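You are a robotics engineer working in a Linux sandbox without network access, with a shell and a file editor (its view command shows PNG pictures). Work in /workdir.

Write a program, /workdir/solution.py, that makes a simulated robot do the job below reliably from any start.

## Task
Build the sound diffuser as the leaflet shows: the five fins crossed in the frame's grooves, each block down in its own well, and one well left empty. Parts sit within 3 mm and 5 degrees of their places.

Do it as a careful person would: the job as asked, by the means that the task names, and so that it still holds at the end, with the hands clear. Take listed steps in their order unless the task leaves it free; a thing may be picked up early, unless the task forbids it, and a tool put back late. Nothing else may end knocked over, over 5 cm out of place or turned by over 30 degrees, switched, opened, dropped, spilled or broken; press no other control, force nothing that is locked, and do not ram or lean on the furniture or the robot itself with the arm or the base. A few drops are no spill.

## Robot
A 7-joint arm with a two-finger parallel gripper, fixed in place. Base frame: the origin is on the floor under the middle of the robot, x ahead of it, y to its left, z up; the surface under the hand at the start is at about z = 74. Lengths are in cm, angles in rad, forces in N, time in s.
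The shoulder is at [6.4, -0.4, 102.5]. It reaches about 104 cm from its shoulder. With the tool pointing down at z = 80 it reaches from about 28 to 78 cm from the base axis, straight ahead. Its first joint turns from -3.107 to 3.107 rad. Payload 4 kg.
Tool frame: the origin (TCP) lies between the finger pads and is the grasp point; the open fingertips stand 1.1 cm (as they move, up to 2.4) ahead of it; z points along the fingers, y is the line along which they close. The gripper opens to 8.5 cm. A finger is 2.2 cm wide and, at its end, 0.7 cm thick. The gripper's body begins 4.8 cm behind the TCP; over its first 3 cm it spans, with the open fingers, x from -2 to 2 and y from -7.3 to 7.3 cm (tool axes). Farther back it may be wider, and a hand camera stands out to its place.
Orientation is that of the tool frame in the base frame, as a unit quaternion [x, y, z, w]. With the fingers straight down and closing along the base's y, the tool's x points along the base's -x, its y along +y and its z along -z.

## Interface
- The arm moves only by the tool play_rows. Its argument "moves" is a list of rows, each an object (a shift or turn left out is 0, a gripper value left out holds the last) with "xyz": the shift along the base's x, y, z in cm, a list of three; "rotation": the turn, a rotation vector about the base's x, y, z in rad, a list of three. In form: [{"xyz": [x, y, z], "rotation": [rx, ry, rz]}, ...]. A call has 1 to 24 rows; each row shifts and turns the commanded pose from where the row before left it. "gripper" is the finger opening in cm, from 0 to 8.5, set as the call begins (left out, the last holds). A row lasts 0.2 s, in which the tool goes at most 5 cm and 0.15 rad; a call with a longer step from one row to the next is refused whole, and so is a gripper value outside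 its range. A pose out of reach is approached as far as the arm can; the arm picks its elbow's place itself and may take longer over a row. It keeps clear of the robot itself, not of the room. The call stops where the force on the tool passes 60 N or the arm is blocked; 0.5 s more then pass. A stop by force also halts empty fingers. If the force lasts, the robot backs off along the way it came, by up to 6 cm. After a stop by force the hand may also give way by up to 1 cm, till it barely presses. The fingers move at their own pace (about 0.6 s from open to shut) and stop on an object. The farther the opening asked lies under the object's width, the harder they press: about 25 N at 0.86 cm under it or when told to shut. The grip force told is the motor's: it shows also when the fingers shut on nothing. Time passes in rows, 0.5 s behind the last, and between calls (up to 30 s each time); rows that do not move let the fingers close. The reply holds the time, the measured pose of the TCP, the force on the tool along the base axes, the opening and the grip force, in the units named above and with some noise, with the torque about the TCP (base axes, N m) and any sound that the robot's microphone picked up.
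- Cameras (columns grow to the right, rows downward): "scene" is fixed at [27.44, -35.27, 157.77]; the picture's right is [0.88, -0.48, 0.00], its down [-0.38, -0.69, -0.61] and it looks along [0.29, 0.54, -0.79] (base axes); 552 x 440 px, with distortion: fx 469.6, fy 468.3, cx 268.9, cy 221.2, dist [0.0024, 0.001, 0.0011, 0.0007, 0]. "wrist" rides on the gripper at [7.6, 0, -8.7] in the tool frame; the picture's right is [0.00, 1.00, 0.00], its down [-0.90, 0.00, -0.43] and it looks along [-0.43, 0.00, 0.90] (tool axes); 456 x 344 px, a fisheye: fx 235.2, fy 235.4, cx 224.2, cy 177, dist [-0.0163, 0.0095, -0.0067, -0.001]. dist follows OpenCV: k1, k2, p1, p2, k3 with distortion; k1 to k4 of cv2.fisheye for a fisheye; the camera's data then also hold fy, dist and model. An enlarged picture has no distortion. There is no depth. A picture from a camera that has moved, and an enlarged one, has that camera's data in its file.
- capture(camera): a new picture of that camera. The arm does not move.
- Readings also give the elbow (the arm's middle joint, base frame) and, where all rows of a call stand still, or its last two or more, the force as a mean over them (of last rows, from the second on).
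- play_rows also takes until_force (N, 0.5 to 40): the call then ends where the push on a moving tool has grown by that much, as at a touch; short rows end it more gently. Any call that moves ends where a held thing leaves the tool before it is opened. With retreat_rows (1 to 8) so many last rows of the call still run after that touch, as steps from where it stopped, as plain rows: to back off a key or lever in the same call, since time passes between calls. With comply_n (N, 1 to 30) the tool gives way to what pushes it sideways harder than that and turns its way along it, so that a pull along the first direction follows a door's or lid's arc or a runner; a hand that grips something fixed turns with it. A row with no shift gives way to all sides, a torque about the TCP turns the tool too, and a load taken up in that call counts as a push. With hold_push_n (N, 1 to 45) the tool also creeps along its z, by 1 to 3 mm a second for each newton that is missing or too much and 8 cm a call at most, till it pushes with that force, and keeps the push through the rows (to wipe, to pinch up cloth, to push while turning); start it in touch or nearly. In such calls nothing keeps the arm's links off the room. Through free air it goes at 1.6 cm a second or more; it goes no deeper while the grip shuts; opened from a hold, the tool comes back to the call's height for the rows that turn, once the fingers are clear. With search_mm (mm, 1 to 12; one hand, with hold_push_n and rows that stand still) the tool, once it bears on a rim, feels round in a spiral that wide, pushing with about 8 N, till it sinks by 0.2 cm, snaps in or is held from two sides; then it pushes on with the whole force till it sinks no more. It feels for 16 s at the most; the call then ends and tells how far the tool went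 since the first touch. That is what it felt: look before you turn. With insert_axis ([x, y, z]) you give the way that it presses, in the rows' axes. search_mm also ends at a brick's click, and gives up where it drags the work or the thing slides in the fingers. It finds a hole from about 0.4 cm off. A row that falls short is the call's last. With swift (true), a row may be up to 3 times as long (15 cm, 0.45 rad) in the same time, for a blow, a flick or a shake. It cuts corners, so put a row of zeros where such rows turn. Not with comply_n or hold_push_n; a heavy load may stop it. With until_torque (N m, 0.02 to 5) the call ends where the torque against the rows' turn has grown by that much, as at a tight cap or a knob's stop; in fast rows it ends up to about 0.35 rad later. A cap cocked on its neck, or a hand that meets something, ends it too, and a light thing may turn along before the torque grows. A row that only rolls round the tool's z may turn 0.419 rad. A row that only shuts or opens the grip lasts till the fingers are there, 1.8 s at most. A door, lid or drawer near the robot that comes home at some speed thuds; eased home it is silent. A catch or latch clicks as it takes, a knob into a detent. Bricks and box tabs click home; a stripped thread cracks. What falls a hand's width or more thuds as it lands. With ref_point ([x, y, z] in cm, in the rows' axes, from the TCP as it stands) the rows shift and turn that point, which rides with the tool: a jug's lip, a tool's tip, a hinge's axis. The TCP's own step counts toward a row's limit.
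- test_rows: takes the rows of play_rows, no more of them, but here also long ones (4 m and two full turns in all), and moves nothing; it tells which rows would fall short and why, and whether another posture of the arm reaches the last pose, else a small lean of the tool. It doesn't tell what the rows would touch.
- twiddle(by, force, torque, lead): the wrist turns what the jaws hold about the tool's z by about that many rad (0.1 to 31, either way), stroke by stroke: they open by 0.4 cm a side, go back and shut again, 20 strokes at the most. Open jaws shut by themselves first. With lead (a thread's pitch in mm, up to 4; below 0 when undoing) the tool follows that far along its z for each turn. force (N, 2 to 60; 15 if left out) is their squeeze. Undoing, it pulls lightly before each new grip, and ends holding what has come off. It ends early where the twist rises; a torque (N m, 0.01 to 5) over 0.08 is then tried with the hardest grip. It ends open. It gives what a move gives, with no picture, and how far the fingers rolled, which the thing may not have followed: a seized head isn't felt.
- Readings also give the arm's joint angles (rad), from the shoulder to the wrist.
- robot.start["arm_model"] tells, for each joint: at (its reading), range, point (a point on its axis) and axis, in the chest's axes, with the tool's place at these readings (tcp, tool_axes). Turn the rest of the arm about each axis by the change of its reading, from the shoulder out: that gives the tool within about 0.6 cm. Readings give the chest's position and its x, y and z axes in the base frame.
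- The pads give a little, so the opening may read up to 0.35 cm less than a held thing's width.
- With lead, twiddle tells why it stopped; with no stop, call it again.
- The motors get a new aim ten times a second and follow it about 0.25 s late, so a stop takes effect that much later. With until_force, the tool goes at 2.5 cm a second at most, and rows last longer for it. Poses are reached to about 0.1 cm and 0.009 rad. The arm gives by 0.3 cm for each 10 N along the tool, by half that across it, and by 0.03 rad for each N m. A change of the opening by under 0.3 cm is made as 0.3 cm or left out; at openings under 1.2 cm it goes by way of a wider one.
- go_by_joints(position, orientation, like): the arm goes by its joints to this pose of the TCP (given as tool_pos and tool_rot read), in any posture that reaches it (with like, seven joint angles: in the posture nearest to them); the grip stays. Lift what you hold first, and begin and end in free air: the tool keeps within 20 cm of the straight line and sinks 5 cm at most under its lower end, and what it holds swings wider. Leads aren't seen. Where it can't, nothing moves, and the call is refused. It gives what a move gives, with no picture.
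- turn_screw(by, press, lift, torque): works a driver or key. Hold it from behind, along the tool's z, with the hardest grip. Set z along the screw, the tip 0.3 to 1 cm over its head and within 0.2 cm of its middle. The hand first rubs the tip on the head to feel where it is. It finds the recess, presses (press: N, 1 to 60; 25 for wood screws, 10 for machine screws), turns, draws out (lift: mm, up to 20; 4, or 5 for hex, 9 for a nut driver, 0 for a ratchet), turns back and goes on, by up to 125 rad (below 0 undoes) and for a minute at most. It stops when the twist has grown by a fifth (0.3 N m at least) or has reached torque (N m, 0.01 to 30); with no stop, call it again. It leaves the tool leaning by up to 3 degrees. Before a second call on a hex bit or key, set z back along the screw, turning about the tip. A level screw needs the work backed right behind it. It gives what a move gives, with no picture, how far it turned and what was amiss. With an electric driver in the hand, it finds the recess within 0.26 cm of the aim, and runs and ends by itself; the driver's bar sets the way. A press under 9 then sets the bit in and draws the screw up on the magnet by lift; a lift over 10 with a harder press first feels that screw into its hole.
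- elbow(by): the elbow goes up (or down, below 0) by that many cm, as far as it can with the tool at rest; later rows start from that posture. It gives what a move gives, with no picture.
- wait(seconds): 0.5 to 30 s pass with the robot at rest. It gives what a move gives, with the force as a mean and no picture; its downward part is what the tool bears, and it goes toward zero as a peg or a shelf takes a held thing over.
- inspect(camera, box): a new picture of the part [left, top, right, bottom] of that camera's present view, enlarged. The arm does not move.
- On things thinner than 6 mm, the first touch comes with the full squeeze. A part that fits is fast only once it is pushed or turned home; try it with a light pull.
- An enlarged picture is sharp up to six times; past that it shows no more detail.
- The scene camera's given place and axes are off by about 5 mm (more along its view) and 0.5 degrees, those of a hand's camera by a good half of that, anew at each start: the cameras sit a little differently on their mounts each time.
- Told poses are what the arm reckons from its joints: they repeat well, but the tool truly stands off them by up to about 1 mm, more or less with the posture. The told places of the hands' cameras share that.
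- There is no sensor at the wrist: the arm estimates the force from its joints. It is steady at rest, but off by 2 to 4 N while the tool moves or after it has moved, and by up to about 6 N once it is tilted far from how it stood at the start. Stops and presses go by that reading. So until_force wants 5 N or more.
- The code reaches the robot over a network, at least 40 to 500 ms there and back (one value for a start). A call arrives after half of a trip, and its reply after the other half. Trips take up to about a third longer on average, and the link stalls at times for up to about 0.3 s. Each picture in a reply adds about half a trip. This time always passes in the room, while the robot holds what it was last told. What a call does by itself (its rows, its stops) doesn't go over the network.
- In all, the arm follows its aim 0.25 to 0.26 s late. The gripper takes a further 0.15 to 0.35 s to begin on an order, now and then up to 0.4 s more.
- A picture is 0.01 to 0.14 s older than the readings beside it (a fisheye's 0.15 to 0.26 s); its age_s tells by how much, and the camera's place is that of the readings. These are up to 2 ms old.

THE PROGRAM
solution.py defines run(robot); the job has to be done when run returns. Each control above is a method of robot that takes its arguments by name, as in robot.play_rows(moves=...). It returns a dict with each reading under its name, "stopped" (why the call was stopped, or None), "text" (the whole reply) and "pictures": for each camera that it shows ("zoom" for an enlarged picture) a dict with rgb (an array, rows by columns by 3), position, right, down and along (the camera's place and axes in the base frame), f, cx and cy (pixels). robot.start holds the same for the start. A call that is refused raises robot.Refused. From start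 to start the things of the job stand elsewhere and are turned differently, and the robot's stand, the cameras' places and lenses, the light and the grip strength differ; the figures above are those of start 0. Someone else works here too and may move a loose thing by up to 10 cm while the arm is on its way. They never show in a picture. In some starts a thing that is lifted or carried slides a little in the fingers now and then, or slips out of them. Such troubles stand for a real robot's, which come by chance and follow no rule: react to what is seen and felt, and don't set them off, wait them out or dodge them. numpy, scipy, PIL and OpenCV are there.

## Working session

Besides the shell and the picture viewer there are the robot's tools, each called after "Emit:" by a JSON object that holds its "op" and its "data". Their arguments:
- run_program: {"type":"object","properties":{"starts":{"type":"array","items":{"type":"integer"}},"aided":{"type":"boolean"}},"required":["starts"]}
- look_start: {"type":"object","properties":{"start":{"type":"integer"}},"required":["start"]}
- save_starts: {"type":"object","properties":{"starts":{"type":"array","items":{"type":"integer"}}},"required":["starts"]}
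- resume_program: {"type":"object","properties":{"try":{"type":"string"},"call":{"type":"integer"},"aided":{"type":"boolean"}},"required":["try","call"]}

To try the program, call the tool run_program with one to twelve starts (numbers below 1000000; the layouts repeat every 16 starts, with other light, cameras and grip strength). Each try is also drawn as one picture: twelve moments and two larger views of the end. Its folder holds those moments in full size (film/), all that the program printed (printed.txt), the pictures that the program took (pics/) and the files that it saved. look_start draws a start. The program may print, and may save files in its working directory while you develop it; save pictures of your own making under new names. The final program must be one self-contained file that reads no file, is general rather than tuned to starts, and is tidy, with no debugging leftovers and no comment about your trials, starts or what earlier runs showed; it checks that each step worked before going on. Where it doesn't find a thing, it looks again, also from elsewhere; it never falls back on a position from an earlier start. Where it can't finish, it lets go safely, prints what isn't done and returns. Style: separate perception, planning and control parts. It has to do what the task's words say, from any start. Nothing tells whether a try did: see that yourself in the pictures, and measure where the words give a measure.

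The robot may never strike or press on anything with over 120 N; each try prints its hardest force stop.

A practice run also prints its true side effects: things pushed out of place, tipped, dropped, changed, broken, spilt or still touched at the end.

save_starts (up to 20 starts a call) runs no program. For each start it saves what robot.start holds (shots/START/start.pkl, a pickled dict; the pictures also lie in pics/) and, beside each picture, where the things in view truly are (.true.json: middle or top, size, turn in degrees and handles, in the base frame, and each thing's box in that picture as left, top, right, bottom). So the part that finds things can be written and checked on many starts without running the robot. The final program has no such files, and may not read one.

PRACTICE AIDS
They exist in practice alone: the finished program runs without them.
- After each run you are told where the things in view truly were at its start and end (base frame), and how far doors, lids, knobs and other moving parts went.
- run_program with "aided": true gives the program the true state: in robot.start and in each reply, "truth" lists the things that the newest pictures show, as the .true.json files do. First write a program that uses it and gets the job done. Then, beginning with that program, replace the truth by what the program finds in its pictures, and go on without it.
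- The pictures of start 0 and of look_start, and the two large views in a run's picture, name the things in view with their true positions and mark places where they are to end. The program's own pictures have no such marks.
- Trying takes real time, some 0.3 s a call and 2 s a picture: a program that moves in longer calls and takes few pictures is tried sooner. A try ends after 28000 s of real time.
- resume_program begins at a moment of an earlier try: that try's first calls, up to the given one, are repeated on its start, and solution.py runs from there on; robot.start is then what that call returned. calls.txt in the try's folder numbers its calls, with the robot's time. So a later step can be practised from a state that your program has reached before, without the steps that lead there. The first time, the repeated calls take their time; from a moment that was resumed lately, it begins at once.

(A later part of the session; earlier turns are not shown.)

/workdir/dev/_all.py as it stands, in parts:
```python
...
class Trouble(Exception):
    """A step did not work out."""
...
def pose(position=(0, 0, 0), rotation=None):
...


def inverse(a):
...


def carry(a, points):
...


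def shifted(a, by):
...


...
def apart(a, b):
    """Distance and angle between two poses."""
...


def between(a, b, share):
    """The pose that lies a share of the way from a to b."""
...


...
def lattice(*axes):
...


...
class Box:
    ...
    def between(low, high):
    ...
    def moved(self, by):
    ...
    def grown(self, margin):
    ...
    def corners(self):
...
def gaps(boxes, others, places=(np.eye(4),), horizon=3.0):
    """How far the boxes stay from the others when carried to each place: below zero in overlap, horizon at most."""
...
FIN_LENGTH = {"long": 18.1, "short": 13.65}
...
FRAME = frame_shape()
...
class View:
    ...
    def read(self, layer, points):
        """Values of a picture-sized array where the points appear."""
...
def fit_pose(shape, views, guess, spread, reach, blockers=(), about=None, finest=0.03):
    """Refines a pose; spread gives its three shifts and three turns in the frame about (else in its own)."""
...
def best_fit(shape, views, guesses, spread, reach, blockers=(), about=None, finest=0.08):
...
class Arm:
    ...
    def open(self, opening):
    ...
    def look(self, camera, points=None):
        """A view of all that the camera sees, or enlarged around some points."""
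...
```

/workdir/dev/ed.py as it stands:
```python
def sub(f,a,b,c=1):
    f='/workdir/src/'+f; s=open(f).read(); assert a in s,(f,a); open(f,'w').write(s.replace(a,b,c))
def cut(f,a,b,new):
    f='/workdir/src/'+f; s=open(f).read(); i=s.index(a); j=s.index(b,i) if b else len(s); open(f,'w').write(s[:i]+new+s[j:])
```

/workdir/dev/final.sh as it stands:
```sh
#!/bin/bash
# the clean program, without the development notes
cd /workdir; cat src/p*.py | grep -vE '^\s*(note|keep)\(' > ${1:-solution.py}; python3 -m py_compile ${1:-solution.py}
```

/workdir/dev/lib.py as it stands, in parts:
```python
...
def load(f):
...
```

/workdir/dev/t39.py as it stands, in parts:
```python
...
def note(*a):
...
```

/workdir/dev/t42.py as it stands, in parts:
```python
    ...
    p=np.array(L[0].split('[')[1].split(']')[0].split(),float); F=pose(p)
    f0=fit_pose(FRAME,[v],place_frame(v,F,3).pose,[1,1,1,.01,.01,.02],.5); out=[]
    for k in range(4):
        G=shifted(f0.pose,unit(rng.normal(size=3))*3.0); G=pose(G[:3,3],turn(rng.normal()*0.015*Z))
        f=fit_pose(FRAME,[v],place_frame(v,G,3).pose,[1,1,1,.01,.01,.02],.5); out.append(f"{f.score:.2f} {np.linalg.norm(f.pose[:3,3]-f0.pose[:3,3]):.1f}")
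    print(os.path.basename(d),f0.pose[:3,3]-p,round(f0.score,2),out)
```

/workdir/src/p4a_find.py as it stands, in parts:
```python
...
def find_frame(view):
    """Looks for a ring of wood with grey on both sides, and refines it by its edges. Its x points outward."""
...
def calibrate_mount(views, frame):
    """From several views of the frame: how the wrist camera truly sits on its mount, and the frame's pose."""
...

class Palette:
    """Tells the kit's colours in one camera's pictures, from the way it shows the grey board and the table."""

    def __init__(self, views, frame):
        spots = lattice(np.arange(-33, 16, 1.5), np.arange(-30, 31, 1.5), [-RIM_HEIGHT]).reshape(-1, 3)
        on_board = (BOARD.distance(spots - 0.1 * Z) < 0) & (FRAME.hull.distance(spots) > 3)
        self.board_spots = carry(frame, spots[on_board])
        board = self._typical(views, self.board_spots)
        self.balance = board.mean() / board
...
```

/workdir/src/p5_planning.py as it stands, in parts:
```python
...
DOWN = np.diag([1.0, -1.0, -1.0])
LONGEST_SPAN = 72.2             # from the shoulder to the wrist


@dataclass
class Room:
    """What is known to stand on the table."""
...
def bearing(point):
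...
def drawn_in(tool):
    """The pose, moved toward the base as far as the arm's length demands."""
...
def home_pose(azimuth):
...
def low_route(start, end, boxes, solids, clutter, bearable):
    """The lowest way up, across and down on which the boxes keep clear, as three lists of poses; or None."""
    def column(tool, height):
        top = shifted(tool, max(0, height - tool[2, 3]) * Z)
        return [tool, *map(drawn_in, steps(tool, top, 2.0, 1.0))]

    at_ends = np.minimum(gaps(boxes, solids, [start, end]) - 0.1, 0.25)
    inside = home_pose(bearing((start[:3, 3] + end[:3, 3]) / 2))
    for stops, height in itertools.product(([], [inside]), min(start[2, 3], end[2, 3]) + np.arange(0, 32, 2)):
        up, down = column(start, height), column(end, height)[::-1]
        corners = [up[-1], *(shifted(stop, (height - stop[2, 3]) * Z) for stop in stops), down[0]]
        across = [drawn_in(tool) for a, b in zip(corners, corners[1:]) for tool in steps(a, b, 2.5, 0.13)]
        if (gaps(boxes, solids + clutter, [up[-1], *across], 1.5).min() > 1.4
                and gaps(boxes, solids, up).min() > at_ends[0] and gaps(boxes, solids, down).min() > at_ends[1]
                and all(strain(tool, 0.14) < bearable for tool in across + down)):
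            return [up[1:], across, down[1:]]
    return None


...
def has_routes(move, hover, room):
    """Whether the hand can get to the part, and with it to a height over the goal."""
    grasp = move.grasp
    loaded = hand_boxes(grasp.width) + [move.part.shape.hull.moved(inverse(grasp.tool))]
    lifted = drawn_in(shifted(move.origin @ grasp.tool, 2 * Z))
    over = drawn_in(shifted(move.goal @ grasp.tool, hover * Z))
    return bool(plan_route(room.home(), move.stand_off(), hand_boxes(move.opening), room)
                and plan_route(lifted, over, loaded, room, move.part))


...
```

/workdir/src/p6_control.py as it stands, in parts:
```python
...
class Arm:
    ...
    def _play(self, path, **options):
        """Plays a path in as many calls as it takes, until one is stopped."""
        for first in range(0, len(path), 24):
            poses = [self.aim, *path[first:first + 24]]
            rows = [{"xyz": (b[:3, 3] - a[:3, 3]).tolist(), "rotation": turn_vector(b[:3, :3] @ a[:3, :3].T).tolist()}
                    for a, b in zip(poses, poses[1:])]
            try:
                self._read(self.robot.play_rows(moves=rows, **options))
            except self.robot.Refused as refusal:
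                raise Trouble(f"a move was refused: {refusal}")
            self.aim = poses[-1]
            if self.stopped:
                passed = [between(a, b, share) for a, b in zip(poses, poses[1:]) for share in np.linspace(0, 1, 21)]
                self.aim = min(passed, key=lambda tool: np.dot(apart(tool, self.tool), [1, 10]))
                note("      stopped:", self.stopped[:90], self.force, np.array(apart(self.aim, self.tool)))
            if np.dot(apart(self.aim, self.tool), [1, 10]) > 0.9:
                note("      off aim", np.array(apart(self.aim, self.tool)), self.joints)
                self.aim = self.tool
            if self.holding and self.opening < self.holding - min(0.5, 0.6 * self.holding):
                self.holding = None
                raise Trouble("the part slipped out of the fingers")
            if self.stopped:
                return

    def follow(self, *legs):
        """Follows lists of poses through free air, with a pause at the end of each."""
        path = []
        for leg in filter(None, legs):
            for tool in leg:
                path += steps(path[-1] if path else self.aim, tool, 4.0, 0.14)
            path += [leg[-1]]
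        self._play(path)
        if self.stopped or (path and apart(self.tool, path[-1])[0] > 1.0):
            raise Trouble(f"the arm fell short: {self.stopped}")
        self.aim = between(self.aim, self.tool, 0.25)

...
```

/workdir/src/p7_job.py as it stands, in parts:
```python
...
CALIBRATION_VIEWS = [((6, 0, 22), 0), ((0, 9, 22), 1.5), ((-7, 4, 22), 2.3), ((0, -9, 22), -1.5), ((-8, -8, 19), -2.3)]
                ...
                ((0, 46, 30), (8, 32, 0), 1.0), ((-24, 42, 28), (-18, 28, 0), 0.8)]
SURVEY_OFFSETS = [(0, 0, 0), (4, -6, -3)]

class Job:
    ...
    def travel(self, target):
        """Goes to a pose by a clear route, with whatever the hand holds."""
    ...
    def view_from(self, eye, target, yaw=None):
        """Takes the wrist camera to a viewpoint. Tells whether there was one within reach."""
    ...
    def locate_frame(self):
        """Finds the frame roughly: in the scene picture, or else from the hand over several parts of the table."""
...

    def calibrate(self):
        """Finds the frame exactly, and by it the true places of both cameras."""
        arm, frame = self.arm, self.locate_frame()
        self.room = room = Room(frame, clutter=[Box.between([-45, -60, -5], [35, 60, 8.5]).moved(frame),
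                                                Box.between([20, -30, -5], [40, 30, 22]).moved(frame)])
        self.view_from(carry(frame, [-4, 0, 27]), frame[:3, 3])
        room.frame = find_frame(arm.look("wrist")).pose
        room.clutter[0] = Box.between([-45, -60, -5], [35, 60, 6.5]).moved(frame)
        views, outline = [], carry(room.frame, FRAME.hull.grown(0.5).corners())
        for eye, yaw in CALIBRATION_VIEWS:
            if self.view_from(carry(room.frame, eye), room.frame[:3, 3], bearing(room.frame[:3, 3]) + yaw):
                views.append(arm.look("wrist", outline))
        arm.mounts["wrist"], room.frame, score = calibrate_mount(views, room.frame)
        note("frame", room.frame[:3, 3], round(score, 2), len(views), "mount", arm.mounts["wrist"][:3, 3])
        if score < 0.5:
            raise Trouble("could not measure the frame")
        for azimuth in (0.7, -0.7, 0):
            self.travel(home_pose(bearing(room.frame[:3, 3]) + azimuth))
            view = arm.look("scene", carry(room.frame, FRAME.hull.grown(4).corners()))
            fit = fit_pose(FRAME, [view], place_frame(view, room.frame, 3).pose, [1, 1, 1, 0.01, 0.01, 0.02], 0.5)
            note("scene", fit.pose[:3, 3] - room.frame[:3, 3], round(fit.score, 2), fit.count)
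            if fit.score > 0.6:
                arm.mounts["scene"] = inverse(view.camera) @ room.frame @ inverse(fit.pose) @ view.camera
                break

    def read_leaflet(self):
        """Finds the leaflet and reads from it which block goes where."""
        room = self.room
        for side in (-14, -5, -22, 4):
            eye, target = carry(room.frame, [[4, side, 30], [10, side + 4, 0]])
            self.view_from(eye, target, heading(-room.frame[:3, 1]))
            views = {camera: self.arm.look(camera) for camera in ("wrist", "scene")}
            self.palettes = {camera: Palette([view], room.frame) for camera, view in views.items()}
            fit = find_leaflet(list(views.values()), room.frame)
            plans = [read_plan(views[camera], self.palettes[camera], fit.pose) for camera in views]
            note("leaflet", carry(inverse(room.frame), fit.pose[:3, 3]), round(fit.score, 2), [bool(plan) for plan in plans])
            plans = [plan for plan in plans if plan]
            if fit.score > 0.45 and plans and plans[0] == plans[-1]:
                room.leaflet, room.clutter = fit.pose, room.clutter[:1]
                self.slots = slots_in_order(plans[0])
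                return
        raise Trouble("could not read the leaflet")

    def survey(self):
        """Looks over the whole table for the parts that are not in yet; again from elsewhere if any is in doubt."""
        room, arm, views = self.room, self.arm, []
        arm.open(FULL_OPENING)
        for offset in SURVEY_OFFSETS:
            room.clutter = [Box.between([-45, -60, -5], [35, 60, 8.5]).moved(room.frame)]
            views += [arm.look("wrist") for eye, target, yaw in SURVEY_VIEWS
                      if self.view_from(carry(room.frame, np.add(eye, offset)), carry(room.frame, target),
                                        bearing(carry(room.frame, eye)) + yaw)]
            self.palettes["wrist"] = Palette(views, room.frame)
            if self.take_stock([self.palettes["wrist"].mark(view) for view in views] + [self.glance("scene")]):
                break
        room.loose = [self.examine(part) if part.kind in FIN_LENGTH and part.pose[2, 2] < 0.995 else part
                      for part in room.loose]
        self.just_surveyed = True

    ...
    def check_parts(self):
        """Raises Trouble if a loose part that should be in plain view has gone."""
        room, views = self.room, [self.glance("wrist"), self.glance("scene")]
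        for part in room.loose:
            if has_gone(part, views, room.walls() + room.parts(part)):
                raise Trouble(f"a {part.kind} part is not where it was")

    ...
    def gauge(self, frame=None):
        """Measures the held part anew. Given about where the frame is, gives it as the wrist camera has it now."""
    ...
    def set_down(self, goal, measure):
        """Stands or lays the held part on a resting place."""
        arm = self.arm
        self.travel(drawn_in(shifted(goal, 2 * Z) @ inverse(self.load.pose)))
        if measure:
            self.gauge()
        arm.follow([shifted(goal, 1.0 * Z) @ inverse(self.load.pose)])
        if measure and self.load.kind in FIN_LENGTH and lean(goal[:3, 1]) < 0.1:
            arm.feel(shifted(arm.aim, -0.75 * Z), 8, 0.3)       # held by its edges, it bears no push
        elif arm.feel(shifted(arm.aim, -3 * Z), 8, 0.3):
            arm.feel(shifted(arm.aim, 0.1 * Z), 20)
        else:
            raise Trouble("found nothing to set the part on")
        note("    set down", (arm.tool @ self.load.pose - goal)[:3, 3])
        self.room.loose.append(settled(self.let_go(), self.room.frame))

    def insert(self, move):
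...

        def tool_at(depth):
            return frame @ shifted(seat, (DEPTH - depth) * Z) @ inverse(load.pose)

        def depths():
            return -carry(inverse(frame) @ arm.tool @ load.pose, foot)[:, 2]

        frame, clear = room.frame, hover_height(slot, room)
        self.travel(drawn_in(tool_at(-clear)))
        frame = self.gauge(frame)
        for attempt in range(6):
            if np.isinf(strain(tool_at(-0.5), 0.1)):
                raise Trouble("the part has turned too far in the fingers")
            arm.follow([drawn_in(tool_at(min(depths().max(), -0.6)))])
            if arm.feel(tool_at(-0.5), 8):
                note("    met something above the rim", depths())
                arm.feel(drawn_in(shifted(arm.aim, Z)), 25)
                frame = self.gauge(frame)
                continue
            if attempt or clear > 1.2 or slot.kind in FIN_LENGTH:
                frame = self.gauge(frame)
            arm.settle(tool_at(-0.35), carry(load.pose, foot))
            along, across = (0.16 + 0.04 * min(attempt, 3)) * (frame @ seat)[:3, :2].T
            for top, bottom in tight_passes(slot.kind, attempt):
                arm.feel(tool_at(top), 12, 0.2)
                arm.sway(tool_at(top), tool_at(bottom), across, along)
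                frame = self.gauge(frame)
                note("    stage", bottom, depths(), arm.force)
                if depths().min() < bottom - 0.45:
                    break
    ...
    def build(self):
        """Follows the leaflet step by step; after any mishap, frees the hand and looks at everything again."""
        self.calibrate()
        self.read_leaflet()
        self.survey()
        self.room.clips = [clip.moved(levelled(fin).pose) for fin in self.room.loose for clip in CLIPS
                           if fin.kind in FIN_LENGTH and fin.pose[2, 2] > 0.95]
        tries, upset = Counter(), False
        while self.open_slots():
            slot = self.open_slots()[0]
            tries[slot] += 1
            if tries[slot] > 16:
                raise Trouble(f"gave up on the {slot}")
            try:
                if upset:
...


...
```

```bash
cd /workdir; python3 - <<'E'
exec(open('dev/ed.py').read())
sub('p4a_find.py','class Palette:','''def calibrate_scene(view, frame):
    """From a view of the frame, whose pose is known: how the scene camera truly sits on its mount, and the score."""
    offsets = lattice(*[0.7 * np.arange(-6, 7)] * 2, [0]).reshape(-1, 3) @ view.camera[:3, :3].T
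    spread = [1, 1, 1, 0.01, 0.01, 0.02]
    fit = best_fit(FRAME, [view], [shifted(frame, by) for by in offsets], spread, 0.8)
    fit = fit_pose(FRAME, [view], fit.pose, spread, 0.5)
    note("scene", fit.pose[:3, 3] - frame[:3, 3], round(fit.score, 2), fit.count)
    return inverse(view.camera) @ frame @ inverse(fit.pose) @ view.camera, fit.score


class Palette:''')
f='p7_job.py'
cut(f,'    def calibrate(self):','    def read_leaflet','''    def measure_frame(self):
        """Finds the frame exactly, and by it the true place of the wrist camera."""
        arm, frame = self.arm, self.locate_frame()
        self.room = room = Room(frame, clutter=[Box.between([-45, -60, -5], [35, 60, 8.5]).moved(frame),
                                                Box.between([20, -30, -5], [40, 30, 22]).moved(frame)])
        for offset in LOOK_AGAIN:
            self.view_from(carry(frame, offset + [-4, 0, 27]), frame[:3, 3])
            near = find_frame(arm.look("wrist")).pose
            room.clutter[0] = Box.between([-45, -60, -5], [35, 60, 6.5]).moved(frame)
            outline = carry(near, FRAME.hull.grown(1.2).corners())
            views = [arm.look("wrist", outline) for eye, yaw in CALIBRATION_VIEWS
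                     if self.view_from(carry(frame, offset / 2 + eye), near[:3, 3], bearing(frame[:3, 3]) + yaw)]
            mount, exact, score = calibrate_mount(views, near)
            note("frame", exact[:3, 3], round(score, 2), len(views), "mount", mount[:3, 3])
            if score > 0.55:
                arm.mounts["wrist"], room.frame = mount, exact
                return
        raise Trouble("could not measure the frame")

    def align_scene_camera(self):
        """Finds the true place of the scene camera, with the arm out of its sight line if need be."""
        frame = self.room.frame
        for azimuth in (0.7, -0.7, 0):
            self.travel(home_pose(bearing(frame[:3, 3]) + azimuth))
            mount, score = calibrate_scene(self.arm.look("scene", carry(frame, FRAME.hull.grown(4).corners())), frame)
            if score > 0.6:
                self.arm.mounts["scene"] = mount
                return

''')
sub(f,'SURVEY_OFFSETS = [(0, 0, 0), (4, -6, -3)]','LOOK_AGAIN = np.array([(0, 0, 0), (4, -6, -3)])     # shifts of the viewpoints, for a first look and a second')
sub(f,'for offset in SURVEY_OFFSETS:','for offset in LOOK_AGAIN:')
sub(f,'carry(room.frame, np.add(eye, offset))','carry(room.frame, offset + eye)')
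sub(f,'''        self.calibrate()
''','''        self.measure_frame()
        self.align_scene_camera()
''')
sub(f,'''f"a {part.kind} part is not where it was"''','''f"one of the {part.kind} parts is not where it was"''')
# slides
sub('p5_planning.py','''LONGEST_SPAN = 72.2             # from the shoulder to the wrist
''','''LONGEST_SPAN = 72.2             # from the shoulder to the wrist
SAG = 1.4                       # head room for a part that slides down in the fingers on its way
''')
sub('p5_planning.py','''gaps(boxes, solids + clutter, [up[-1], *across], 1.5).min() > 1.4
''','''gaps(boxes, solids + clutter, [shifted(tool, -sag * Z) for tool in (up[-1], *across)], 1.5).min() > 1.4
''')
E
grep -n "def low_route" -A32 src/p5_planning.py
```

```text
100:def low_route(start, end, boxes, solids, clutter, bearable):
101-    """The lowest way up, across and down on which the boxes keep clear, as three lists of poses; or None."""
102-    def column(tool, height):
103-        top = shifted(tool, max(0, height - tool[2, 3]) * Z)
104-        return [tool, *map(drawn_in, steps(tool, top, 2.0, 1.0))]
105-
106-    at_ends = np.minimum(gaps(boxes, solids, [start, end]) - 0.1, 0.25)
107-    inside = home_pose(bearing((start[:3, 3] + end[:3, 3]) / 2))
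108-    for stops, height in itertools.product(([], [inside]), min(start[2, 3], end[2, 3]) + np.arange(0, 32, 2)):
109-        up, down = column(start, height), column(end, height)[::-1]
110-        corners = [up[-1], *(shifted(stop, (height - stop[2, 3]) * Z) for stop in stops), down[0]]
111-        across = [drawn_in(tool) for a, b in zip(corners, corners[1:]) for tool in steps(a, b, 2.5, 0.13)]
112-        if (gaps(boxes, solids + clutter, [shifted(tool, -sag * Z) for tool in (up[-1], *across)], 1.5).min() > 1.4
113-                and gaps(boxes, solids, up).min() > at_ends[0] and gaps(boxes, solids, down).min() > at_ends[1]
114-                and all(strain(tool, 0.14) < bearable for tool in across + down)):
115-            return [up[1:], across, down[1:]]
116-    return None
117-
118-
119-def plan_route(start, end, boxes, room, but=None):
120-    """The legs of a clear route for the boxes of the hand and its load, if need be by way of home; or None."""
121-    solids = room.solids(but)
122-    for bearable, corners in itertools.product((1.5, 9), ([start, end], [start, room.home(), end])):
123-        routes = [low_route(a, b, boxes, solids, room.clutter, bearable) for a, b in zip(corners, corners[1:])]
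124-        if all(routes):
125-            return sum(routes, [])
126-    return None
127-
128-
129-def plan_view(eye, target, yaw, room):
130-    """A hand pose that looks at the target from about the eye, with the camera as near to yaw as may be."""
131-    inward, options = unit((SHOULDER - eye) * [1, 1, 0] + 15 * Z), []
132-    rolls = np.radians(np.arange(-180, 180, 20))
```

```bash
cd /workdir; python3 - <<'E'
exec(open('dev/ed.py').read())
f='p5_planning.py'
sub(f,'''        if (gaps(boxes, solids + clutter, [shifted(tool, -sag * Z) for tool in (up[-1], *across)], 1.5).min() > 1.4
''','''        sagged = [shifted(tool, -SAG * Z) for tool in (up[-1], *across)]
        if (gaps(boxes, solids + clutter, sagged, 1.5).min() > 1.2
''')
sub(f,'SAG = 1.4                       # head room for a part that slides down in the fingers on its way','SAG = 1.2                       # room left under a part, in case it slides down in the fingers on its way')
sub(f,'''shifted(move.goal @ grasp.tool, hover * Z))''','''shifted(move.goal @ grasp.tool, (hover + SAG) * Z))''')
f='p7_job.py'
cut(f,'''        for offset in LOOK_AGAIN:
            self.view_from(carry(frame, offset + [-4''','''            note("frame"''','''        for offset in LOOK_AGAIN:
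            self.view_from(carry(frame, offset + [-4, 0, 27]), frame[:3, 3])
            fit = find_frame(arm.look("wrist"))
            room.frame = near = fit.pose if fit.score > 0.45 else frame
            room.clutter[0] = Box.between([-45, -60, -5], [35, 60, 6.5]).moved(near)
            outline = carry(near, FRAME.hull.grown(1.0).corners())
            views = [arm.look("wrist", outline) for eye, yaw in CALIBRATION_VIEWS
                     if self.view_from(carry(near, offset / 2 + eye), near[:3, 3], bearing(near[:3, 3]) + yaw)]
            mount, exact, score = calibrate_mount(views, near)
''')
sub(f,'self.travel(drawn_in(shifted(goal, 2 * Z) @ inverse(self.load.pose)))','self.travel(drawn_in(shifted(goal, (2 + SAG) * Z) @ inverse(self.load.pose)))')
sub(f,'''        self.travel(drawn_in(tool_at(-clear)))
        frame = self.gauge(frame)
''','''        self.travel(drawn_in(tool_at(-clear - SAG)))
        frame = self.gauge(frame)
''')
sub(f,'''            arm.follow([drawn_in(tool_at(min(depths().max(), -0.6)))])
''','''            arm.follow([drawn_in(tool_at(np.clip(depths().max(), -clear, -0.6)))])
''')
sub(f,'''            if attempt or clear > 1.2 or slot.kind in FIN_LENGTH:
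                frame = self.gauge(frame)
''','''            frame = self.gauge(frame)
''')
f='p6_control.py'
cut(f,'''            if np.dot(apart(self.aim, self.tool), [1, 10]) > 0.9:''','''    def follow''','''            short = np.dot(apart(self.aim, self.tool), [1, 10])
            if short > 0.9:
                note("      off aim", np.array(apart(self.aim, self.tool)), self.joints)
                self.aim = self.tool
            if self.holding and self.opening < self.holding - min(0.5, 0.6 * self.holding):
                self.holding = None
                raise Trouble("the part slipped out of the fingers")
            if self.stopped or short > 2:
                return

''')
sub(f,'"""Plays a path in as many calls as it takes, until one is stopped."""','"""Plays a path in as many calls as it takes, until one is stopped or falls short."""')
sub(f,'''raise Trouble(f"the arm fell short: {self.stopped}")''','''raise Trouble(f"the arm did not get there: {self.stopped or 'it fell short'}")''')
E
sed -i 's/f0=fit_pose(FRAME,\[v\],place_frame(v,F,3).pose,\[1,1,1,.01,.01,.02\],.5)/f0=cs(v,F)/; s/f=fit_pose(FRAME,\[v\],place_frame(v,G,3).pose,\[1,1,1,.01,.01,.02\],.5)/f=cs(v,G)/; s/^rng=/def cs(v,F):\n    m,s=calibrate_scene(v,F); return Fit(v.camera@inverse(m)@inverse(v.camera)@F,s,0)\nrng=/; s/size=3))\*3.0/size=3))*3.5/' dev/t42.py
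(python3 dev/t42.py 0 '020*' > /tmp/o1 &  python3 dev/t42.py 1 '019*' '012*' > /tmp/o2; wait); cat /tmp/o1 /tmp/o2
```

```text
020_start100 [ 0.287  0.158 -1.342] 0.84 ['0.84 0.0', '0.84 0.0', '0.84 0.0', '0.84 0.0']
020_start101 [ 1.308  0.692 -0.314] 0.85 ['0.85 0.0', '0.85 0.0', '0.85 0.0', '0.85 0.0']
020_start102 [-0.122 -0.603 -1.274] 0.8 ['0.80 0.0', '0.80 0.0', '0.80 0.0', '0.80 0.0']
020_start104 [ 0.685 -2.694 -0.431] 0.42 ['0.42 0.1', '0.41 0.1', '0.42 0.0', '0.41 0.1']
020_start105 [ 0.419 -1.884  0.291] 0.6 ['0.60 0.0', '0.60 0.0', '0.60 0.0', '0.60 0.0']
020_start106 [ 1.057 -1.842 -1.158] 0.6 ['0.60 0.1', '0.60 0.0', '0.60 0.0', '0.60 0.0']
020_start107 [ 0.815  1.123 -0.307] 0.82 ['0.82 0.0', '0.82 0.0', '0.82 0.0', '0.82 0.0']
020_start108 [ 0.304 -1.35  -1.678] 0.4 ['0.40 0.8', '0.40 0.4', '0.40 0.2', '0.40 0.4']
020_start109 [ 0.979  0.095 -0.284] 0.83 ['0.83 0.0', '0.83 0.0', '0.83 0.0', '0.83 0.0']
020_start110 [ 0.668 -0.805 -1.108] 0.77 ['0.77 0.0', '0.77 0.0', '0.77 0.0', '0.77 0.0']
020_start111 [ 0.117  1.133 -0.952] 0.84 ['0.84 0.0', '0.84 0.0', '0.84 0.0', '0.84 0.0']
019_start15 [ 0.148  0.707 -1.174] 0.86 ['0.86 0.0', '0.86 0.0', '0.86 0.0', '0.86 0.0']
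019_start16 [ 0.634  0.875 -0.482] 0.82 ['0.82 0.0', '0.82 0.0', '0.82 0.0', '0.82 0.0']
019_start2 [ 0.356 -1.972 -0.769] 0.72 ['0.72 0.0', '0.72 0.0', '0.72 0.0', '0.72 0.0']
019_start27 [-0.021 -0.044 -1.523] 0.61 ['0.61 0.0', '0.61 0.0', '0.61 0.0', '0.61 0.0']
019_start29 [ 1.191  0.821 -0.23 ] 0.84 ['0.84 0.0', '0.84 0.0', '0.84 0.0', '0.84 0.0']
019_start7 [-0.566  1.444  0.112] 0.81 ['0.81 0.0', '0.81 0.0', '0.81 0.0', '0.81 0.0']
019_start8 [-0.87  -1.85  -1.193] 0.62 ['0.62 0.0', '0.61 0.0', '0.62 0.0', '0.62 0.0']
012_start18 [ 0.578  0.321 -0.939] 0.82 ['0.82 0.0', '0.82 0.0', '0.82 0.0', '0.82 0.0']
012_start19 [ 0.789 -0.138 -0.69 ] 0.79 ['0.79 0.0', '0.79 0.0', '0.79 0.0', '0.79 0.0']
012_start24 [ 0.375 -0.633 -0.388] 0.82 ['0.82 0.0', '0.82 0.0', '0.82 0.0', '0.82 0.0']
012_start26 [ 0.168 -0.885 -0.314] 0.78 ['0.78 0.0', '0.78 0.0', '0.78 0.0', '0.78 0.0']
```

```bash
cd /workdir; python3 - <<'E'
exec(open('dev/ed.py').read())
sub('p4a_find.py','''@ inverse(fit.pose) @ view.camera, fit.score
''','''@ inverse(fit.pose) @ view.camera, fit.score * min(1, fit.count / 250)
''')
sub('p4a_find.py','''"""From a view of the frame, whose pose is known: how the scene camera truly sits on its mount, and the score."""''','''"""From a view of the measured frame: how the scene camera truly sits on its mount, and how sure that is."""''')
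cut('p7_job.py','''        frame = self.room.frame
        for azimuth in (0.7''','''    def read_leaflet''','''        frame, results = self.room.frame, [(pose(), 0.3)]
        for azimuth in (0.7, -0.7, 0):
            self.travel(home_pose(bearing(frame[:3, 3]) + azimuth))
            results.append(calibrate_scene(self.arm.look("scene", carry(frame, FRAME.hull.grown(4).corners())), frame))
            if results[-1][1] > 0.6:
                break
        self.arm.mounts["scene"] = max(results, key=lambda result: result[1])[0]

''')
E
dev/final.sh /tmp/clean.py; awk 'length>120' /tmp/clean.py; dev/build.sh dbg.py; time python3 dev/t13.py 2>&1 | grep -v lying
```

```text
0 [60.7 14. ] 6 l0@0.0 l-10@0.0 s0@0.0 s0@0.0 s0@0.0 c0 c0 c-7 o0 o0 o0 t0 t-7 t15 b15 b-30
1 [60.7 14. ] 7 l0@0.0 l-10@0.0 s0@0.0 s0@0.0 s0@0.0 c0 c0 c0 o0 o0 o0 t0 t7 t15 b15 b-30(2.1)
2 [ 65.7 -16. ] 12 l0@0.0 l0@0.0 s10@-0.0 s-10@4.1(2.4) s30@-4.1(5.6) c0 c-7 c-15 o0 o0 o0 t0 t15 t0 b7 b15
3 [60.7 -1. ] 7 l0@0.0 l0@0.0 s0@0.0 s0@0.0 s0@0.0 c0 c-15 c-90P(3.6) c-30(2.6) o0 o0 o0 t0 t0 t0 b0 b7
4 [60.7 14. ] 7 l0@0.0 l-10@0.0 s0@0.0 s0@0.0 s0@0.0 c0 c0 c-7 o0 o0 o7 t0 t7 t15 b15 b-38
5 [60.7 14. ] 7 l0@0.0 l-10@0.0 s0@0.0 s0@0.0 s0@0.0 c0 c0 c0 o0 o0 o7 t0 t7 t15 b15 b-38
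6 [60.7 14. ] 9 l0@0.0 l-10@0.0 s0@0.0 s0@0.0 s0@0.0 c0 c7 c60P(2.4) c0 o0 o0 o0 t0 t7 t15 b15 b-30
7 [65.7 -6. ] 9 l0@0.0 l0@0.0 s0@0.0 s-10@0.0 s-20@-0.4(2.2) c0 c-7 c-7 o0 o0 o0 t0 t0 t0 b7 b15
8 [65.7 -1. ] 8 l0@0.0 l0@0.0 s0@0.0 s0@0.0 s-10@0.0 c0 c0 c-7 o0 o0 o0 t0 t0 t7 b7 b-38(3.5)
9 [ 60.7 -26. ] 12 l0@0.0 l0@0.0 s10@-0.0 s-20@-0.4(2.1) s30@0.4(5.4) c-7 c-7 c-15 o0 o0 o0 t0 t15 t0 b0 b-38(3.0)
10 [60.7 14. ] 8 l0@0.0 l-10@0.0 s0@0.0 s0@0.0 s0@0.0 c0 c0 c-7 o0 o0 o0 t0 t7 t15 b15 b-75P(2.7) b0
11 [60.7  4. ] 9 l0@0.0 l0@0.0 s0@0.0 s0@0.0 s0@0.0 c0 c-15 c-15 o0 o0 o-38(2.1) t0 t0 t7 b7 b15
12 [65.7 -6. ] 9 l0@0.0 l0@0.0 s0@0.0 s-10@0.0 s-20@-0.4(2.2) c0 c0 c-7 o0 o0 o0 t0 t0 t0 b7 b15
13 [60.7 14. ] 8 l0@0.0 l-10@0.0 s0@0.0 s0@0.0 s0@0.0 c0 c0 c0 o0 o0 o7 t15 t0 t7 b15 b-30
14 [60.7 14. ] 6 l0@0.0 l-10@0.0 s0@0.0 s0@0.0 s0@0.0 c0 c0 c0 o0 o0 o0 t0 t7 t15 b15 b22P b0
15 [ 60.7 -16. ] 10 l0@0.0 l0@0.0 s0@0.0 s-10@0.0 s-20@-0.4 c-7 c-15 c-15 o0 o0 o0 t0 t0 t0 b0 b0
real	2m15.020s
user	2m15.098s
sys	0m0.060s
```

Emit:
{"op": "run_program", "data": {"starts": [103,112,113,114,115,118,119,121], "aided": true}}

```text
start 103: the program ran to its end; ended at 955 s after 582 calls; force stops 0; side effects: none; picture: runs/021_start103/film.png
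truly, at the start (base frame, cm): long fin middle [54.7, -30.0, 76.2], turned -90.0 degrees; long fin middle [59.7, -30.0, 76.2], turned -90.0 degrees; short fin middle [64.7, -30.0, 76.2], turned -90.0 degrees; short fin middle [69.7, -30.0, 76.2], turned -90.0 degrees; short fin middle [74.7, -30.0, 76.2], turned -90.0 degrees; cream block middle [39.3, 26.3, 76.3], turned 125.0 degrees; cream block middle [47.1, 17.1, 76.9], turned 48.0 degrees; cream block middle [54.3, 7.0, 77.2], turned -78.0 degrees; orange block middle [50.9, 33.1, 77.3], turned -95.0 degrees; orange block middle [60.1, 20.1, 78.2], turned 87.0 degrees; orange block middle [61.4, 7.9, 78.2], turned -143.0 degrees; teal block middle [68.9, 25.0, 79.2], turned -90.0 degrees; teal block middle [68.9, 17.5, 79.2], turned -90.0 degrees; teal block middle [68.9, 10.0, 79.2], turned -90.0 degrees; brown block middle [74.7, 27.7, 80.2], turned -6.0 degrees; brown block middle [78.7, 20.5, 80.2], turned 163.0 degrees
truly, at the end (base frame, cm): long fin middle [63.5, -6.0, 77.0], turned 90.0 degrees; long fin middle [67.9, -6.0, 77.0], turned 90.0 degrees; short fin middle [65.7, -10.4, 77.0], turned 0.0 degrees; short fin middle [65.7, -6.0, 77.0], turned 0.0 degrees; short fin middle [65.7, -1.6, 77.0], turned 180.0 degrees; cream block middle [61.4, 0.6, 78.0], turned 180.0 degrees; cream block middle [70.1, -3.8, 78.0], turned 90.0 degrees; cream block middle [61.3, -12.6, 78.0], turned -90.0 degrees; orange block middle [70.1, -12.6, 79.0], turned -90.0 degrees; orange block middle [65.7, 0.6, 79.0], turned 90.0 degrees; orange block middle [61.3, -8.2, 79.0], turned -90.0 degrees; teal block middle [70.2, 0.6, 80.0], turned -90.0 degrees; teal block middle [65.7, -12.6, 80.0], turned -90.0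 degrees; teal block middle [61.3, -3.8, 80.0], turned -90.0 degrees; brown block middle [65.6, -3.8, 81.0], turned 0.0 degrees; brown block middle [70.1, -8.2, 81.0], turned -90.0 degrees

start 112: the program ran to its end; ended at 1092 s after 559 calls; force stops 0; side effects: none; picture: runs/021_start112/film.png
truly, at the start (base frame, cm): long fin middle [49.7, -10.0, 76.2], turned -90.0 degrees; long fin middle [54.7, -10.0, 76.2], turned -90.0 degrees; short fin middle [59.7, -10.0, 76.2], turned -90.0 degrees; short fin middle [64.7, -10.0, 76.2], turned -90.0 degrees; short fin middle [69.7, -10.0, 76.2], turned -90.0 degrees; cream block middle [41.2, 48.5, 76.7], turned 102.0 degrees; cream block middle [48.2, 40.6, 77.2], turned 83.0 degrees; cream block middle [41.2, 23.0, 76.3], turned 75.0 degrees; orange block middle [56.3, 45.0, 78.2], turned -90.0 degrees; orange block middle [56.3, 37.5, 78.2], turned -90.0 degrees; orange block middle [56.3, 30.0, 78.2], turned -90.0 degrees; teal block middle [63.9, 45.0, 79.2], turned -90.0 degrees; teal block middle [62.5, 38.8, 79.2], turned 6.0 degrees; teal block middle [66.3, 30.0, 79.2], turned -94.0 degrees; brown block middle [71.5, 45.0, 80.2], turned -90.0 degrees; brown block middle [71.5, 37.5, 80.2], turned -90.0 degrees
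truly, at the end (base frame, cm): long fin middle [62.9, 14.1, 77.0], turned 90.0 degrees; long fin middle [58.4, 14.1, 77.0], turned -90.0 degrees; short fin middle [60.6, 9.7, 77.0], turned 0.0 degrees; short fin middle [60.6, 14.1, 77.0], turned -180.0 degrees; short fin middle [60.7, 18.5, 77.0], turned 0.0 degrees; cream block middle [65.1, 16.3, 78.0], turned 90.0 degrees; cream block middle [56.3, 7.5, 78.0], turned 90.0 degrees; cream block middle [56.2, 20.7, 78.0], turned 0.0 degrees; orange block middle [65.0, 7.5, 79.0], turned -90.0 degrees; orange block middle [60.7, 20.7, 79.0], turned -90.0 degrees; orange block middle [56.2, 11.9, 79.0], turned 0.0 degrees; teal block middle [65.1, 20.7, 80.0], turned -90.0 degrees; teal block middle [60.6, 7.5, 80.0], turned 90.0 degrees; teal block middle [56.2, 16.4, 80.0], turned 0.0 degrees; brown block middle [65.0, 11.9, 81.0], turned 0.0 degrees; brown block middle [60.6, 16.4, 81.0], turned -90.0 degrees

start 113: the program ran to its end; ended at 1266 s after 615 calls; force stops 0; side effects: none; picture: runs/021_start113/film.png
truly, at the start (base frame, cm): long fin middle [49.7, -10.0, 76.2], turned -90.0 degrees; long fin middle [54.7, -10.0, 76.2], turned -90.0 degrees; short fin middle [59.7, -10.0, 76.2], turned -90.0 degrees; short fin middle [64.7, -10.0, 76.2], turned -90.0 degrees; short fin middle [69.7, -10.0, 76.2], turned -90.0 degrees; cream block middle [39.3, 48.7, 76.3], turned -59.0 degrees; cream block middle [48.7, 37.5, 77.2], turned -90.0 degrees; cream block middle [44.5, 28.8, 77.2], turned 129.0 degrees; orange block middle [53.9, 43.8, 78.2], turned -57.0 degrees; orange block middle [56.3, 37.5, 78.2], turned -90.0 degrees; orange block middle [56.3, 30.0, 78.2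], turned -90.0 degrees; teal block middle [63.9, 45.0, 79.2], turned -90.0 degrees; teal block middle [65.5, 37.2, 79.2], turned -63.0 degrees; teal block middle [66.1, 28.3, 79.2], turned 16.0 degrees; brown block middle [74.3, 44.7, 80.2], turned 44.0 degrees; brown block middle [71.5, 37.5, 80.2], turned -90.0 degrees
truly, at the end (base frame, cm): long fin middle [62.9, 14.1, 77.0], turned 90.0 degrees; long fin middle [58.4, 14.1, 77.0], turned -90.0 degrees; short fin middle [60.6, 9.7, 77.0], turned -180.0 degrees; short fin middle [60.6, 18.5, 77.0], turned -180.0 degrees; short fin middle [60.6, 14.1, 77.0], turned 180.0 degrees; cream block middle [56.3, 7.5, 78.0], turned -90.0 degrees; cream block middle [65.0, 16.3, 78.0], turned -90.0 degrees; cream block middle [56.2, 20.7, 78.0], turned 91.0 degrees; orange block middle [56.2, 11.9, 79.0], turned -89.0 degrees; orange block middle [60.6, 20.7, 79.0], turned -90.0 degrees; orange block middle [65.1, 7.5, 79.0], turned -90.0 degrees; teal block middle [65.1, 20.7, 80.0], turned -89.0 degrees; teal block middle [56.3, 16.3, 80.0], turned 0.0 degrees; teal block middle [60.6, 7.4, 80.0], turned 0.0 degrees; brown block middle [65.1, 11.9, 81.0], turned 90.0 degrees; brown block middle [60.6, 16.3, 81.0], turned -89.0 degrees
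long fin (1,): the part slipped out of the fingers
cream block (0, 0): one of the orange parts is not where it was

start 114: the program ran to its end; ended at 1243 s after 604 calls; force stops 0; side effects: none; picture: runs/021_start114/film.png
truly, at the start (base frame, cm): long fin middle [54.7, -40.0, 76.2], turned -90.0 degrees; long fin middle [59.7, -40.0, 76.2], turned -90.0 degrees; short fin middle [64.7, -40.0, 76.2], turned -90.0 degrees; short fin middle [69.7, -40.0, 76.2], turned -90.0 degrees; short fin middle [74.7, -40.0, 76.2], turned -90.0 degrees; cream block middle [42.8, 18.5, 76.3], turned 130.0 degrees; cream block middle [52.3, 13.3, 77.2], turned 48.0 degrees; cream block middle [39.3, -3.3, 76.3], turned -131.0 degrees; orange block middle [61.3, 15.0, 78.2], turned -90.0 degrees; orange block middle [56.8, 6.9, 78.2], turned 83.0 degrees; orange block middle [61.3, 0.0, 78.2], turned -90.0 degrees; teal block middle [68.3, 18.6, 79.2], turned -89.0 degrees; teal block middle [68.9, 10.3, 79.2], turned 170.0 degrees; teal block middle [68.8, -2.0, 79.2], turned -139.0 degrees; brown block middle [76.9, 18.8, 80.2], turned 67.0 degrees; brown block middle [76.5, 7.5, 80.2], turned -90.0 degrees
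truly, at the end (base frame, cm): long fin middle [67.8, -16.0, 77.0], turned 90.0 degrees; long fin middle [63.5, -16.0, 77.0], turned 90.0 degrees; short fin middle [65.7, -20.4, 77.0], turned 0.0 degrees; short fin middle [65.7, -16.0, 77.0], turned 0.0 degrees; short fin middle [65.7, -11.6, 77.0], turned 0.0 degrees; cream block middle [61.2, -9.3, 78.0], turned 90.0 degrees; cream block middle [61.3, -22.6, 78.0], turned 89.0 degrees; cream block middle [70.1, -13.7, 78.0], turned -90.0 degrees; orange block middle [61.4, -18.2, 79.0], turned 0.0 degrees; orange block middle [65.7, -9.4, 79.0], turned 90.0 degrees; orange block middle [70.1, -22.6, 79.0], turned -90.0 degrees; teal block middle [70.1, -9.3, 80.0], turned -90.0 degrees; teal block middle [65.7, -22.6, 80.0], turned -180.0 degrees; teal block middle [61.3, -13.7, 80.0], turned -90.0 degrees; brown block middle [70.1, -18.2, 81.0], turned 90.0 degrees; brown block middle [65.7, -13.7, 81.0], turned -90.0 degrees
brown block (2, 1): the brown block (2, 1) does not sit right

start 115: the program ran to its end; ended at 1172 s after 599 calls; force stops 0; side effects: none; picture: runs/021_start115/film.png
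truly, at the start (base frame, cm): long fin middle [49.7, -25.0, 76.2], turned -90.0 degrees; long fin middle [54.7, -25.0, 76.2], turned -90.0 degrees; short fin middle [59.7, -25.0, 76.2], turned -90.0 degrees; short fin middle [64.7, -25.0, 76.2], turned -90.0 degrees; short fin middle [69.7, -25.0, 76.2], turned -90.0 degrees; cream block middle [35.7, 38.1, 76.3], turned 166.0 degrees; cream block middle [35.6, 15.5, 76.3], turned -79.0 degrees; cream block middle [41.2, 14.6, 75.9], turned 98.0 degrees; orange block middle [51.9, 40.1, 77.3], turned -160.0 degrees; orange block middle [56.3, 22.5, 78.2], turned -90.0 degrees; orange block middle [58.8, 15.1, 78.2], turned 119.0 degrees; teal block middle [63.9, 30.0, 79.2], turned -90.0 degrees; teal block middle [63.9, 22.5, 79.2], turned -90.0 degrees; teal block middle [66.5, 15.2, 79.2], turned -7.0 degrees; brown block middle [69.7, 31.2, 80.2], turned 102.0 degrees; brown block middle [69.6, 22.7, 80.2], turned -171.0 degrees
truly, at the end (base frame, cm): long fin middle [58.4, -1.0, 77.0], turned 90.0 degrees; long fin middle [62.8, -1.0, 77.0], turned 90.0 degrees; short fin middle [60.6, -1.0, 77.0], turned 0.0 degrees; short fin middle [60.6, -5.5, 77.0], turned -180.0 degrees; short fin middle [60.6, 3.4, 77.0], turned 0.0 degrees; cream block middle [56.2, -7.7, 78.0], turned 90.0 degrees; cream block middle [56.2, 5.5, 78.0], turned -180.0 degrees; cream block middle [65.0, 1.2, 78.0], turned -180.0 degrees; orange block middle [65.0, -7.7, 79.0], turned -90.0 degrees; orange block middle [56.2, -3.2, 79.0], turned 0.0 degrees; orange block middle [60.6, 5.6, 79.0], turned 90.0 degrees; teal block middle [60.6, -7.6, 80.0], turned -89.0 degrees; teal block middle [65.0, 5.6, 80.0], turned -90.0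 degrees; teal block middle [56.2, 1.2, 80.0], turned 0.0 degrees; brown block middle [65.0, -3.2, 81.0], turned 91.0 degrees; brown block middle [60.5, 1.1, 81.0], turned -180.0 degrees
cream block (0, 3): the fingers did not close on the part

start 118: the program ran to its end; ended at 1171 s after 605 calls; force stops 0; side effects: none; picture: runs/021_start118/film.png
truly, at the start (base frame, cm): long fin middle [49.7, -10.0, 76.2], turned -90.0 degrees; long fin middle [54.7, -10.0, 76.2], turned -90.0 degrees; short fin middle [59.7, -10.0, 76.2], turned -90.0 degrees; short fin middle [64.7, -10.0, 76.2], turned -90.0 degrees; short fin middle [69.7, -10.0, 76.2], turned -90.0 degrees; cream block middle [52.3, 56.6, 76.3], turned 159.0 degrees; cream block middle [39.7, 40.4, 75.9], turned 84.0 degrees; cream block middle [45.2, 27.1, 77.2], turned -62.0 degrees; orange block middle [56.3, 45.0, 78.2], turned -90.0 degrees; orange block middle [55.2, 37.1, 78.2], turned 85.0 degrees; orange block middle [57.8, 29.0, 78.2], turned 60.0 degrees; teal block middle [63.9, 45.0, 79.2], turned -90.0 degrees; teal block middle [63.9, 37.5, 79.2], turned -90.0 degrees; teal block middle [64.7, 31.0, 79.2], turned -37.0 degrees; brown block middle [73.2, 47.8, 80.2], turned 100.0 degrees; brown block middle [71.5, 37.5, 80.2], turned -90.0 degrees
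truly, at the end (base frame, cm): long fin middle [62.9, 14.1, 77.0], turned 90.0 degrees; long fin middle [58.5, 14.1, 77.0], turned -90.0 degrees; short fin middle [60.7, 9.6, 77.0], turned -180.0 degrees; short fin middle [60.7, 14.0, 77.0], turned -180.0 degrees; short fin middle [60.7, 18.4, 77.0], turned 0.0 degrees; cream block middle [56.4, 20.7, 78.0], turned -180.0 degrees; cream block middle [65.1, 16.3, 78.0], turned 0.0 degrees; cream block middle [56.3, 7.4, 78.0], turned -90.0 degrees; orange block middle [56.4, 11.8, 79.0], turned 0.0 degrees; orange block middle [60.7, 20.7, 79.0], turned 0.0 degrees; orange block middle [65.1, 7.5, 79.0], turned 0.0 degrees; teal block middle [65.1, 20.7, 80.0], turned -90.0 degrees; teal block middle [60.8, 7.4, 80.0], turned -90.0 degrees; teal block middle [56.3, 16.2, 80.0], turned 0.0 degrees; brown block middle [65.2, 11.9, 81.0], turned 179.0 degrees; brown block middle [60.7, 16.2, 81.0], turned -90.0 degrees
orange block (1, 3): one of the orange parts is not where it was

start 119: the program ran to its end; ended at 1158 s after 651 calls; force stops 0; side effects: none; picture: runs/021_start119/film.png
truly, at the start (base frame, cm): long fin middle [54.7, -30.0, 76.2], turned -90.0 degrees; long fin middle [59.7, -30.0, 76.2], turned -90.0 degrees; short fin middle [64.7, -30.0, 76.2], turned -90.0 degrees; short fin middle [69.7, -30.0, 76.2], turned -90.0 degrees; short fin middle [74.7, -30.0, 76.2], turned -90.0 degrees; cream block middle [39.3, 26.3, 76.3], turned 125.0 degrees; cream block middle [47.1, 17.1, 76.9], turned 48.0 degrees; cream block middle [54.3, 7.0, 77.2], turned -78.0 degrees; orange block middle [50.9, 33.1, 77.3], turned -95.0 degrees; orange block middle [60.1, 20.1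, 78.2], turned 87.0 degrees; orange block middle [61.4, 7.9, 78.2], turned -143.0 degrees; teal block middle [68.9, 25.0, 79.2], turned -90.0 degrees; teal block middle [68.9, 17.5, 79.2], turned -90.0 degrees; teal block middle [68.9, 10.0, 79.2], turned -90.0 degrees; brown block middle [74.7, 27.7, 80.2], turned -6.0 degrees; brown block middle [78.7, 20.5, 80.2], turned 163.0 degrees
truly, at the end (base frame, cm): long fin middle [63.4, -6.0, 77.0], turned 90.0 degrees; long fin middle [67.8, -6.0, 77.0], turned 90.0 degrees; short fin middle [65.7, -10.4, 77.0], turned 0.0 degrees; short fin middle [65.7, -6.0, 77.0], turned 0.0 degrees; short fin middle [65.7, -1.6, 77.0], turned -180.0 degrees; cream block middle [61.3, 0.6, 78.0], turned 90.0 degrees; cream block middle [70.1, -3.8, 78.0], turned 90.0 degrees; cream block middle [61.3, -12.7, 78.0], turned -90.0 degrees; orange block middle [61.3, -8.2, 79.0], turned -89.0 degrees; orange block middle [65.7, 0.6, 79.0], turned 0.0 degrees; orange block middle [70.1, -12.6, 79.0], turned -180.0 degrees; teal block middle [65.7, -12.6, 80.0], turned -90.0 degrees; teal block middle [70.1, 0.6, 80.0], turned -90.0 degrees; teal block middle [61.3, -3.8, 80.0], turned 1.0 degrees; brown block middle [70.1, -8.3, 81.0], turned 0.0 degrees; brown block middle [65.7, -3.8, 81.0], turned -180.0 degrees
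cream block (0, 0): one of the orange parts is not where it was
brown block (1, 2): the part slipped out of the fingers

start 121: the program ran to its end; ended at 974 s after 556 calls; force stops 0; side effects: none; picture: runs/021_start121/film.png
truly, at the start (base frame, cm): long fin middle [49.7, -50.0, 76.2], turned -90.0 degrees; long fin middle [54.7, -50.0, 76.2], turned -90.0 degrees; short fin middle [59.7, -50.0, 76.2], turned -90.0 degrees; short fin middle [64.7, -50.0, 76.2], turned -90.0 degrees; short fin middle [69.7, -50.0, 76.2], turned -90.0 degrees; cream block middle [44.6, 7.3, 77.2], turned 36.0 degrees; cream block middle [49.3, -6.3, 77.2], turned 127.0 degrees; cream block middle [40.6, -8.4, 76.3], turned -180.0 degrees; orange block middle [56.3, 5.0, 78.2], turned -90.0 degrees; orange block middle [56.3, -2.5, 78.2], turned -90.0 degrees; orange block middle [56.3, -10.0, 78.2], turned -90.0 degrees; teal block middle [62.5, 4.2, 79.2], turned -162.0 degrees; teal block middle [63.9, -2.5, 79.2], turned -90.0 degrees; teal block middle [65.3, -11.6, 79.2], turned -118.0 degrees; brown block middle [80.0, 13.1, 76.4], turned 147.0 degrees; brown block middle [69.5, 0.0, 80.2], turned -179.0 degrees
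truly, at the end (base frame, cm): long fin middle [58.5, -26.0, 77.0], turned -90.0 degrees; long fin middle [62.9, -26.0, 77.0], turned 90.0 degrees; short fin middle [60.7, -30.4, 77.0], turned 0.0 degrees; short fin middle [60.7, -26.0, 77.0], turned -180.0 degrees; short fin middle [60.7, -21.6, 77.0], turned 0.0 degrees; cream block middle [56.3, -32.6, 78.0], turned 0.0 degrees; cream block middle [56.2, -19.4, 78.0], turned 90.0 degrees; cream block middle [65.1, -23.8, 78.0], turned -90.0 degrees; orange block middle [60.6, -19.4, 79.0], turned -90.0 degrees; orange block middle [56.3, -28.2, 79.0], turned 0.0 degrees; orange block middle [65.0, -32.6, 79.0], turned -90.0 degrees; teal block middle [56.3, -23.8, 80.0], turned 180.0 degrees; teal block middle [60.6, -32.6, 80.0], turned -91.0 degrees; teal block middle [65.1, -19.4, 80.0], turned -90.0 degrees; brown block middle [65.0, -28.2, 81.0], turned 180.0 degrees; brown block middle [60.6, -23.9, 81.0], turned -180.0 degrees
```

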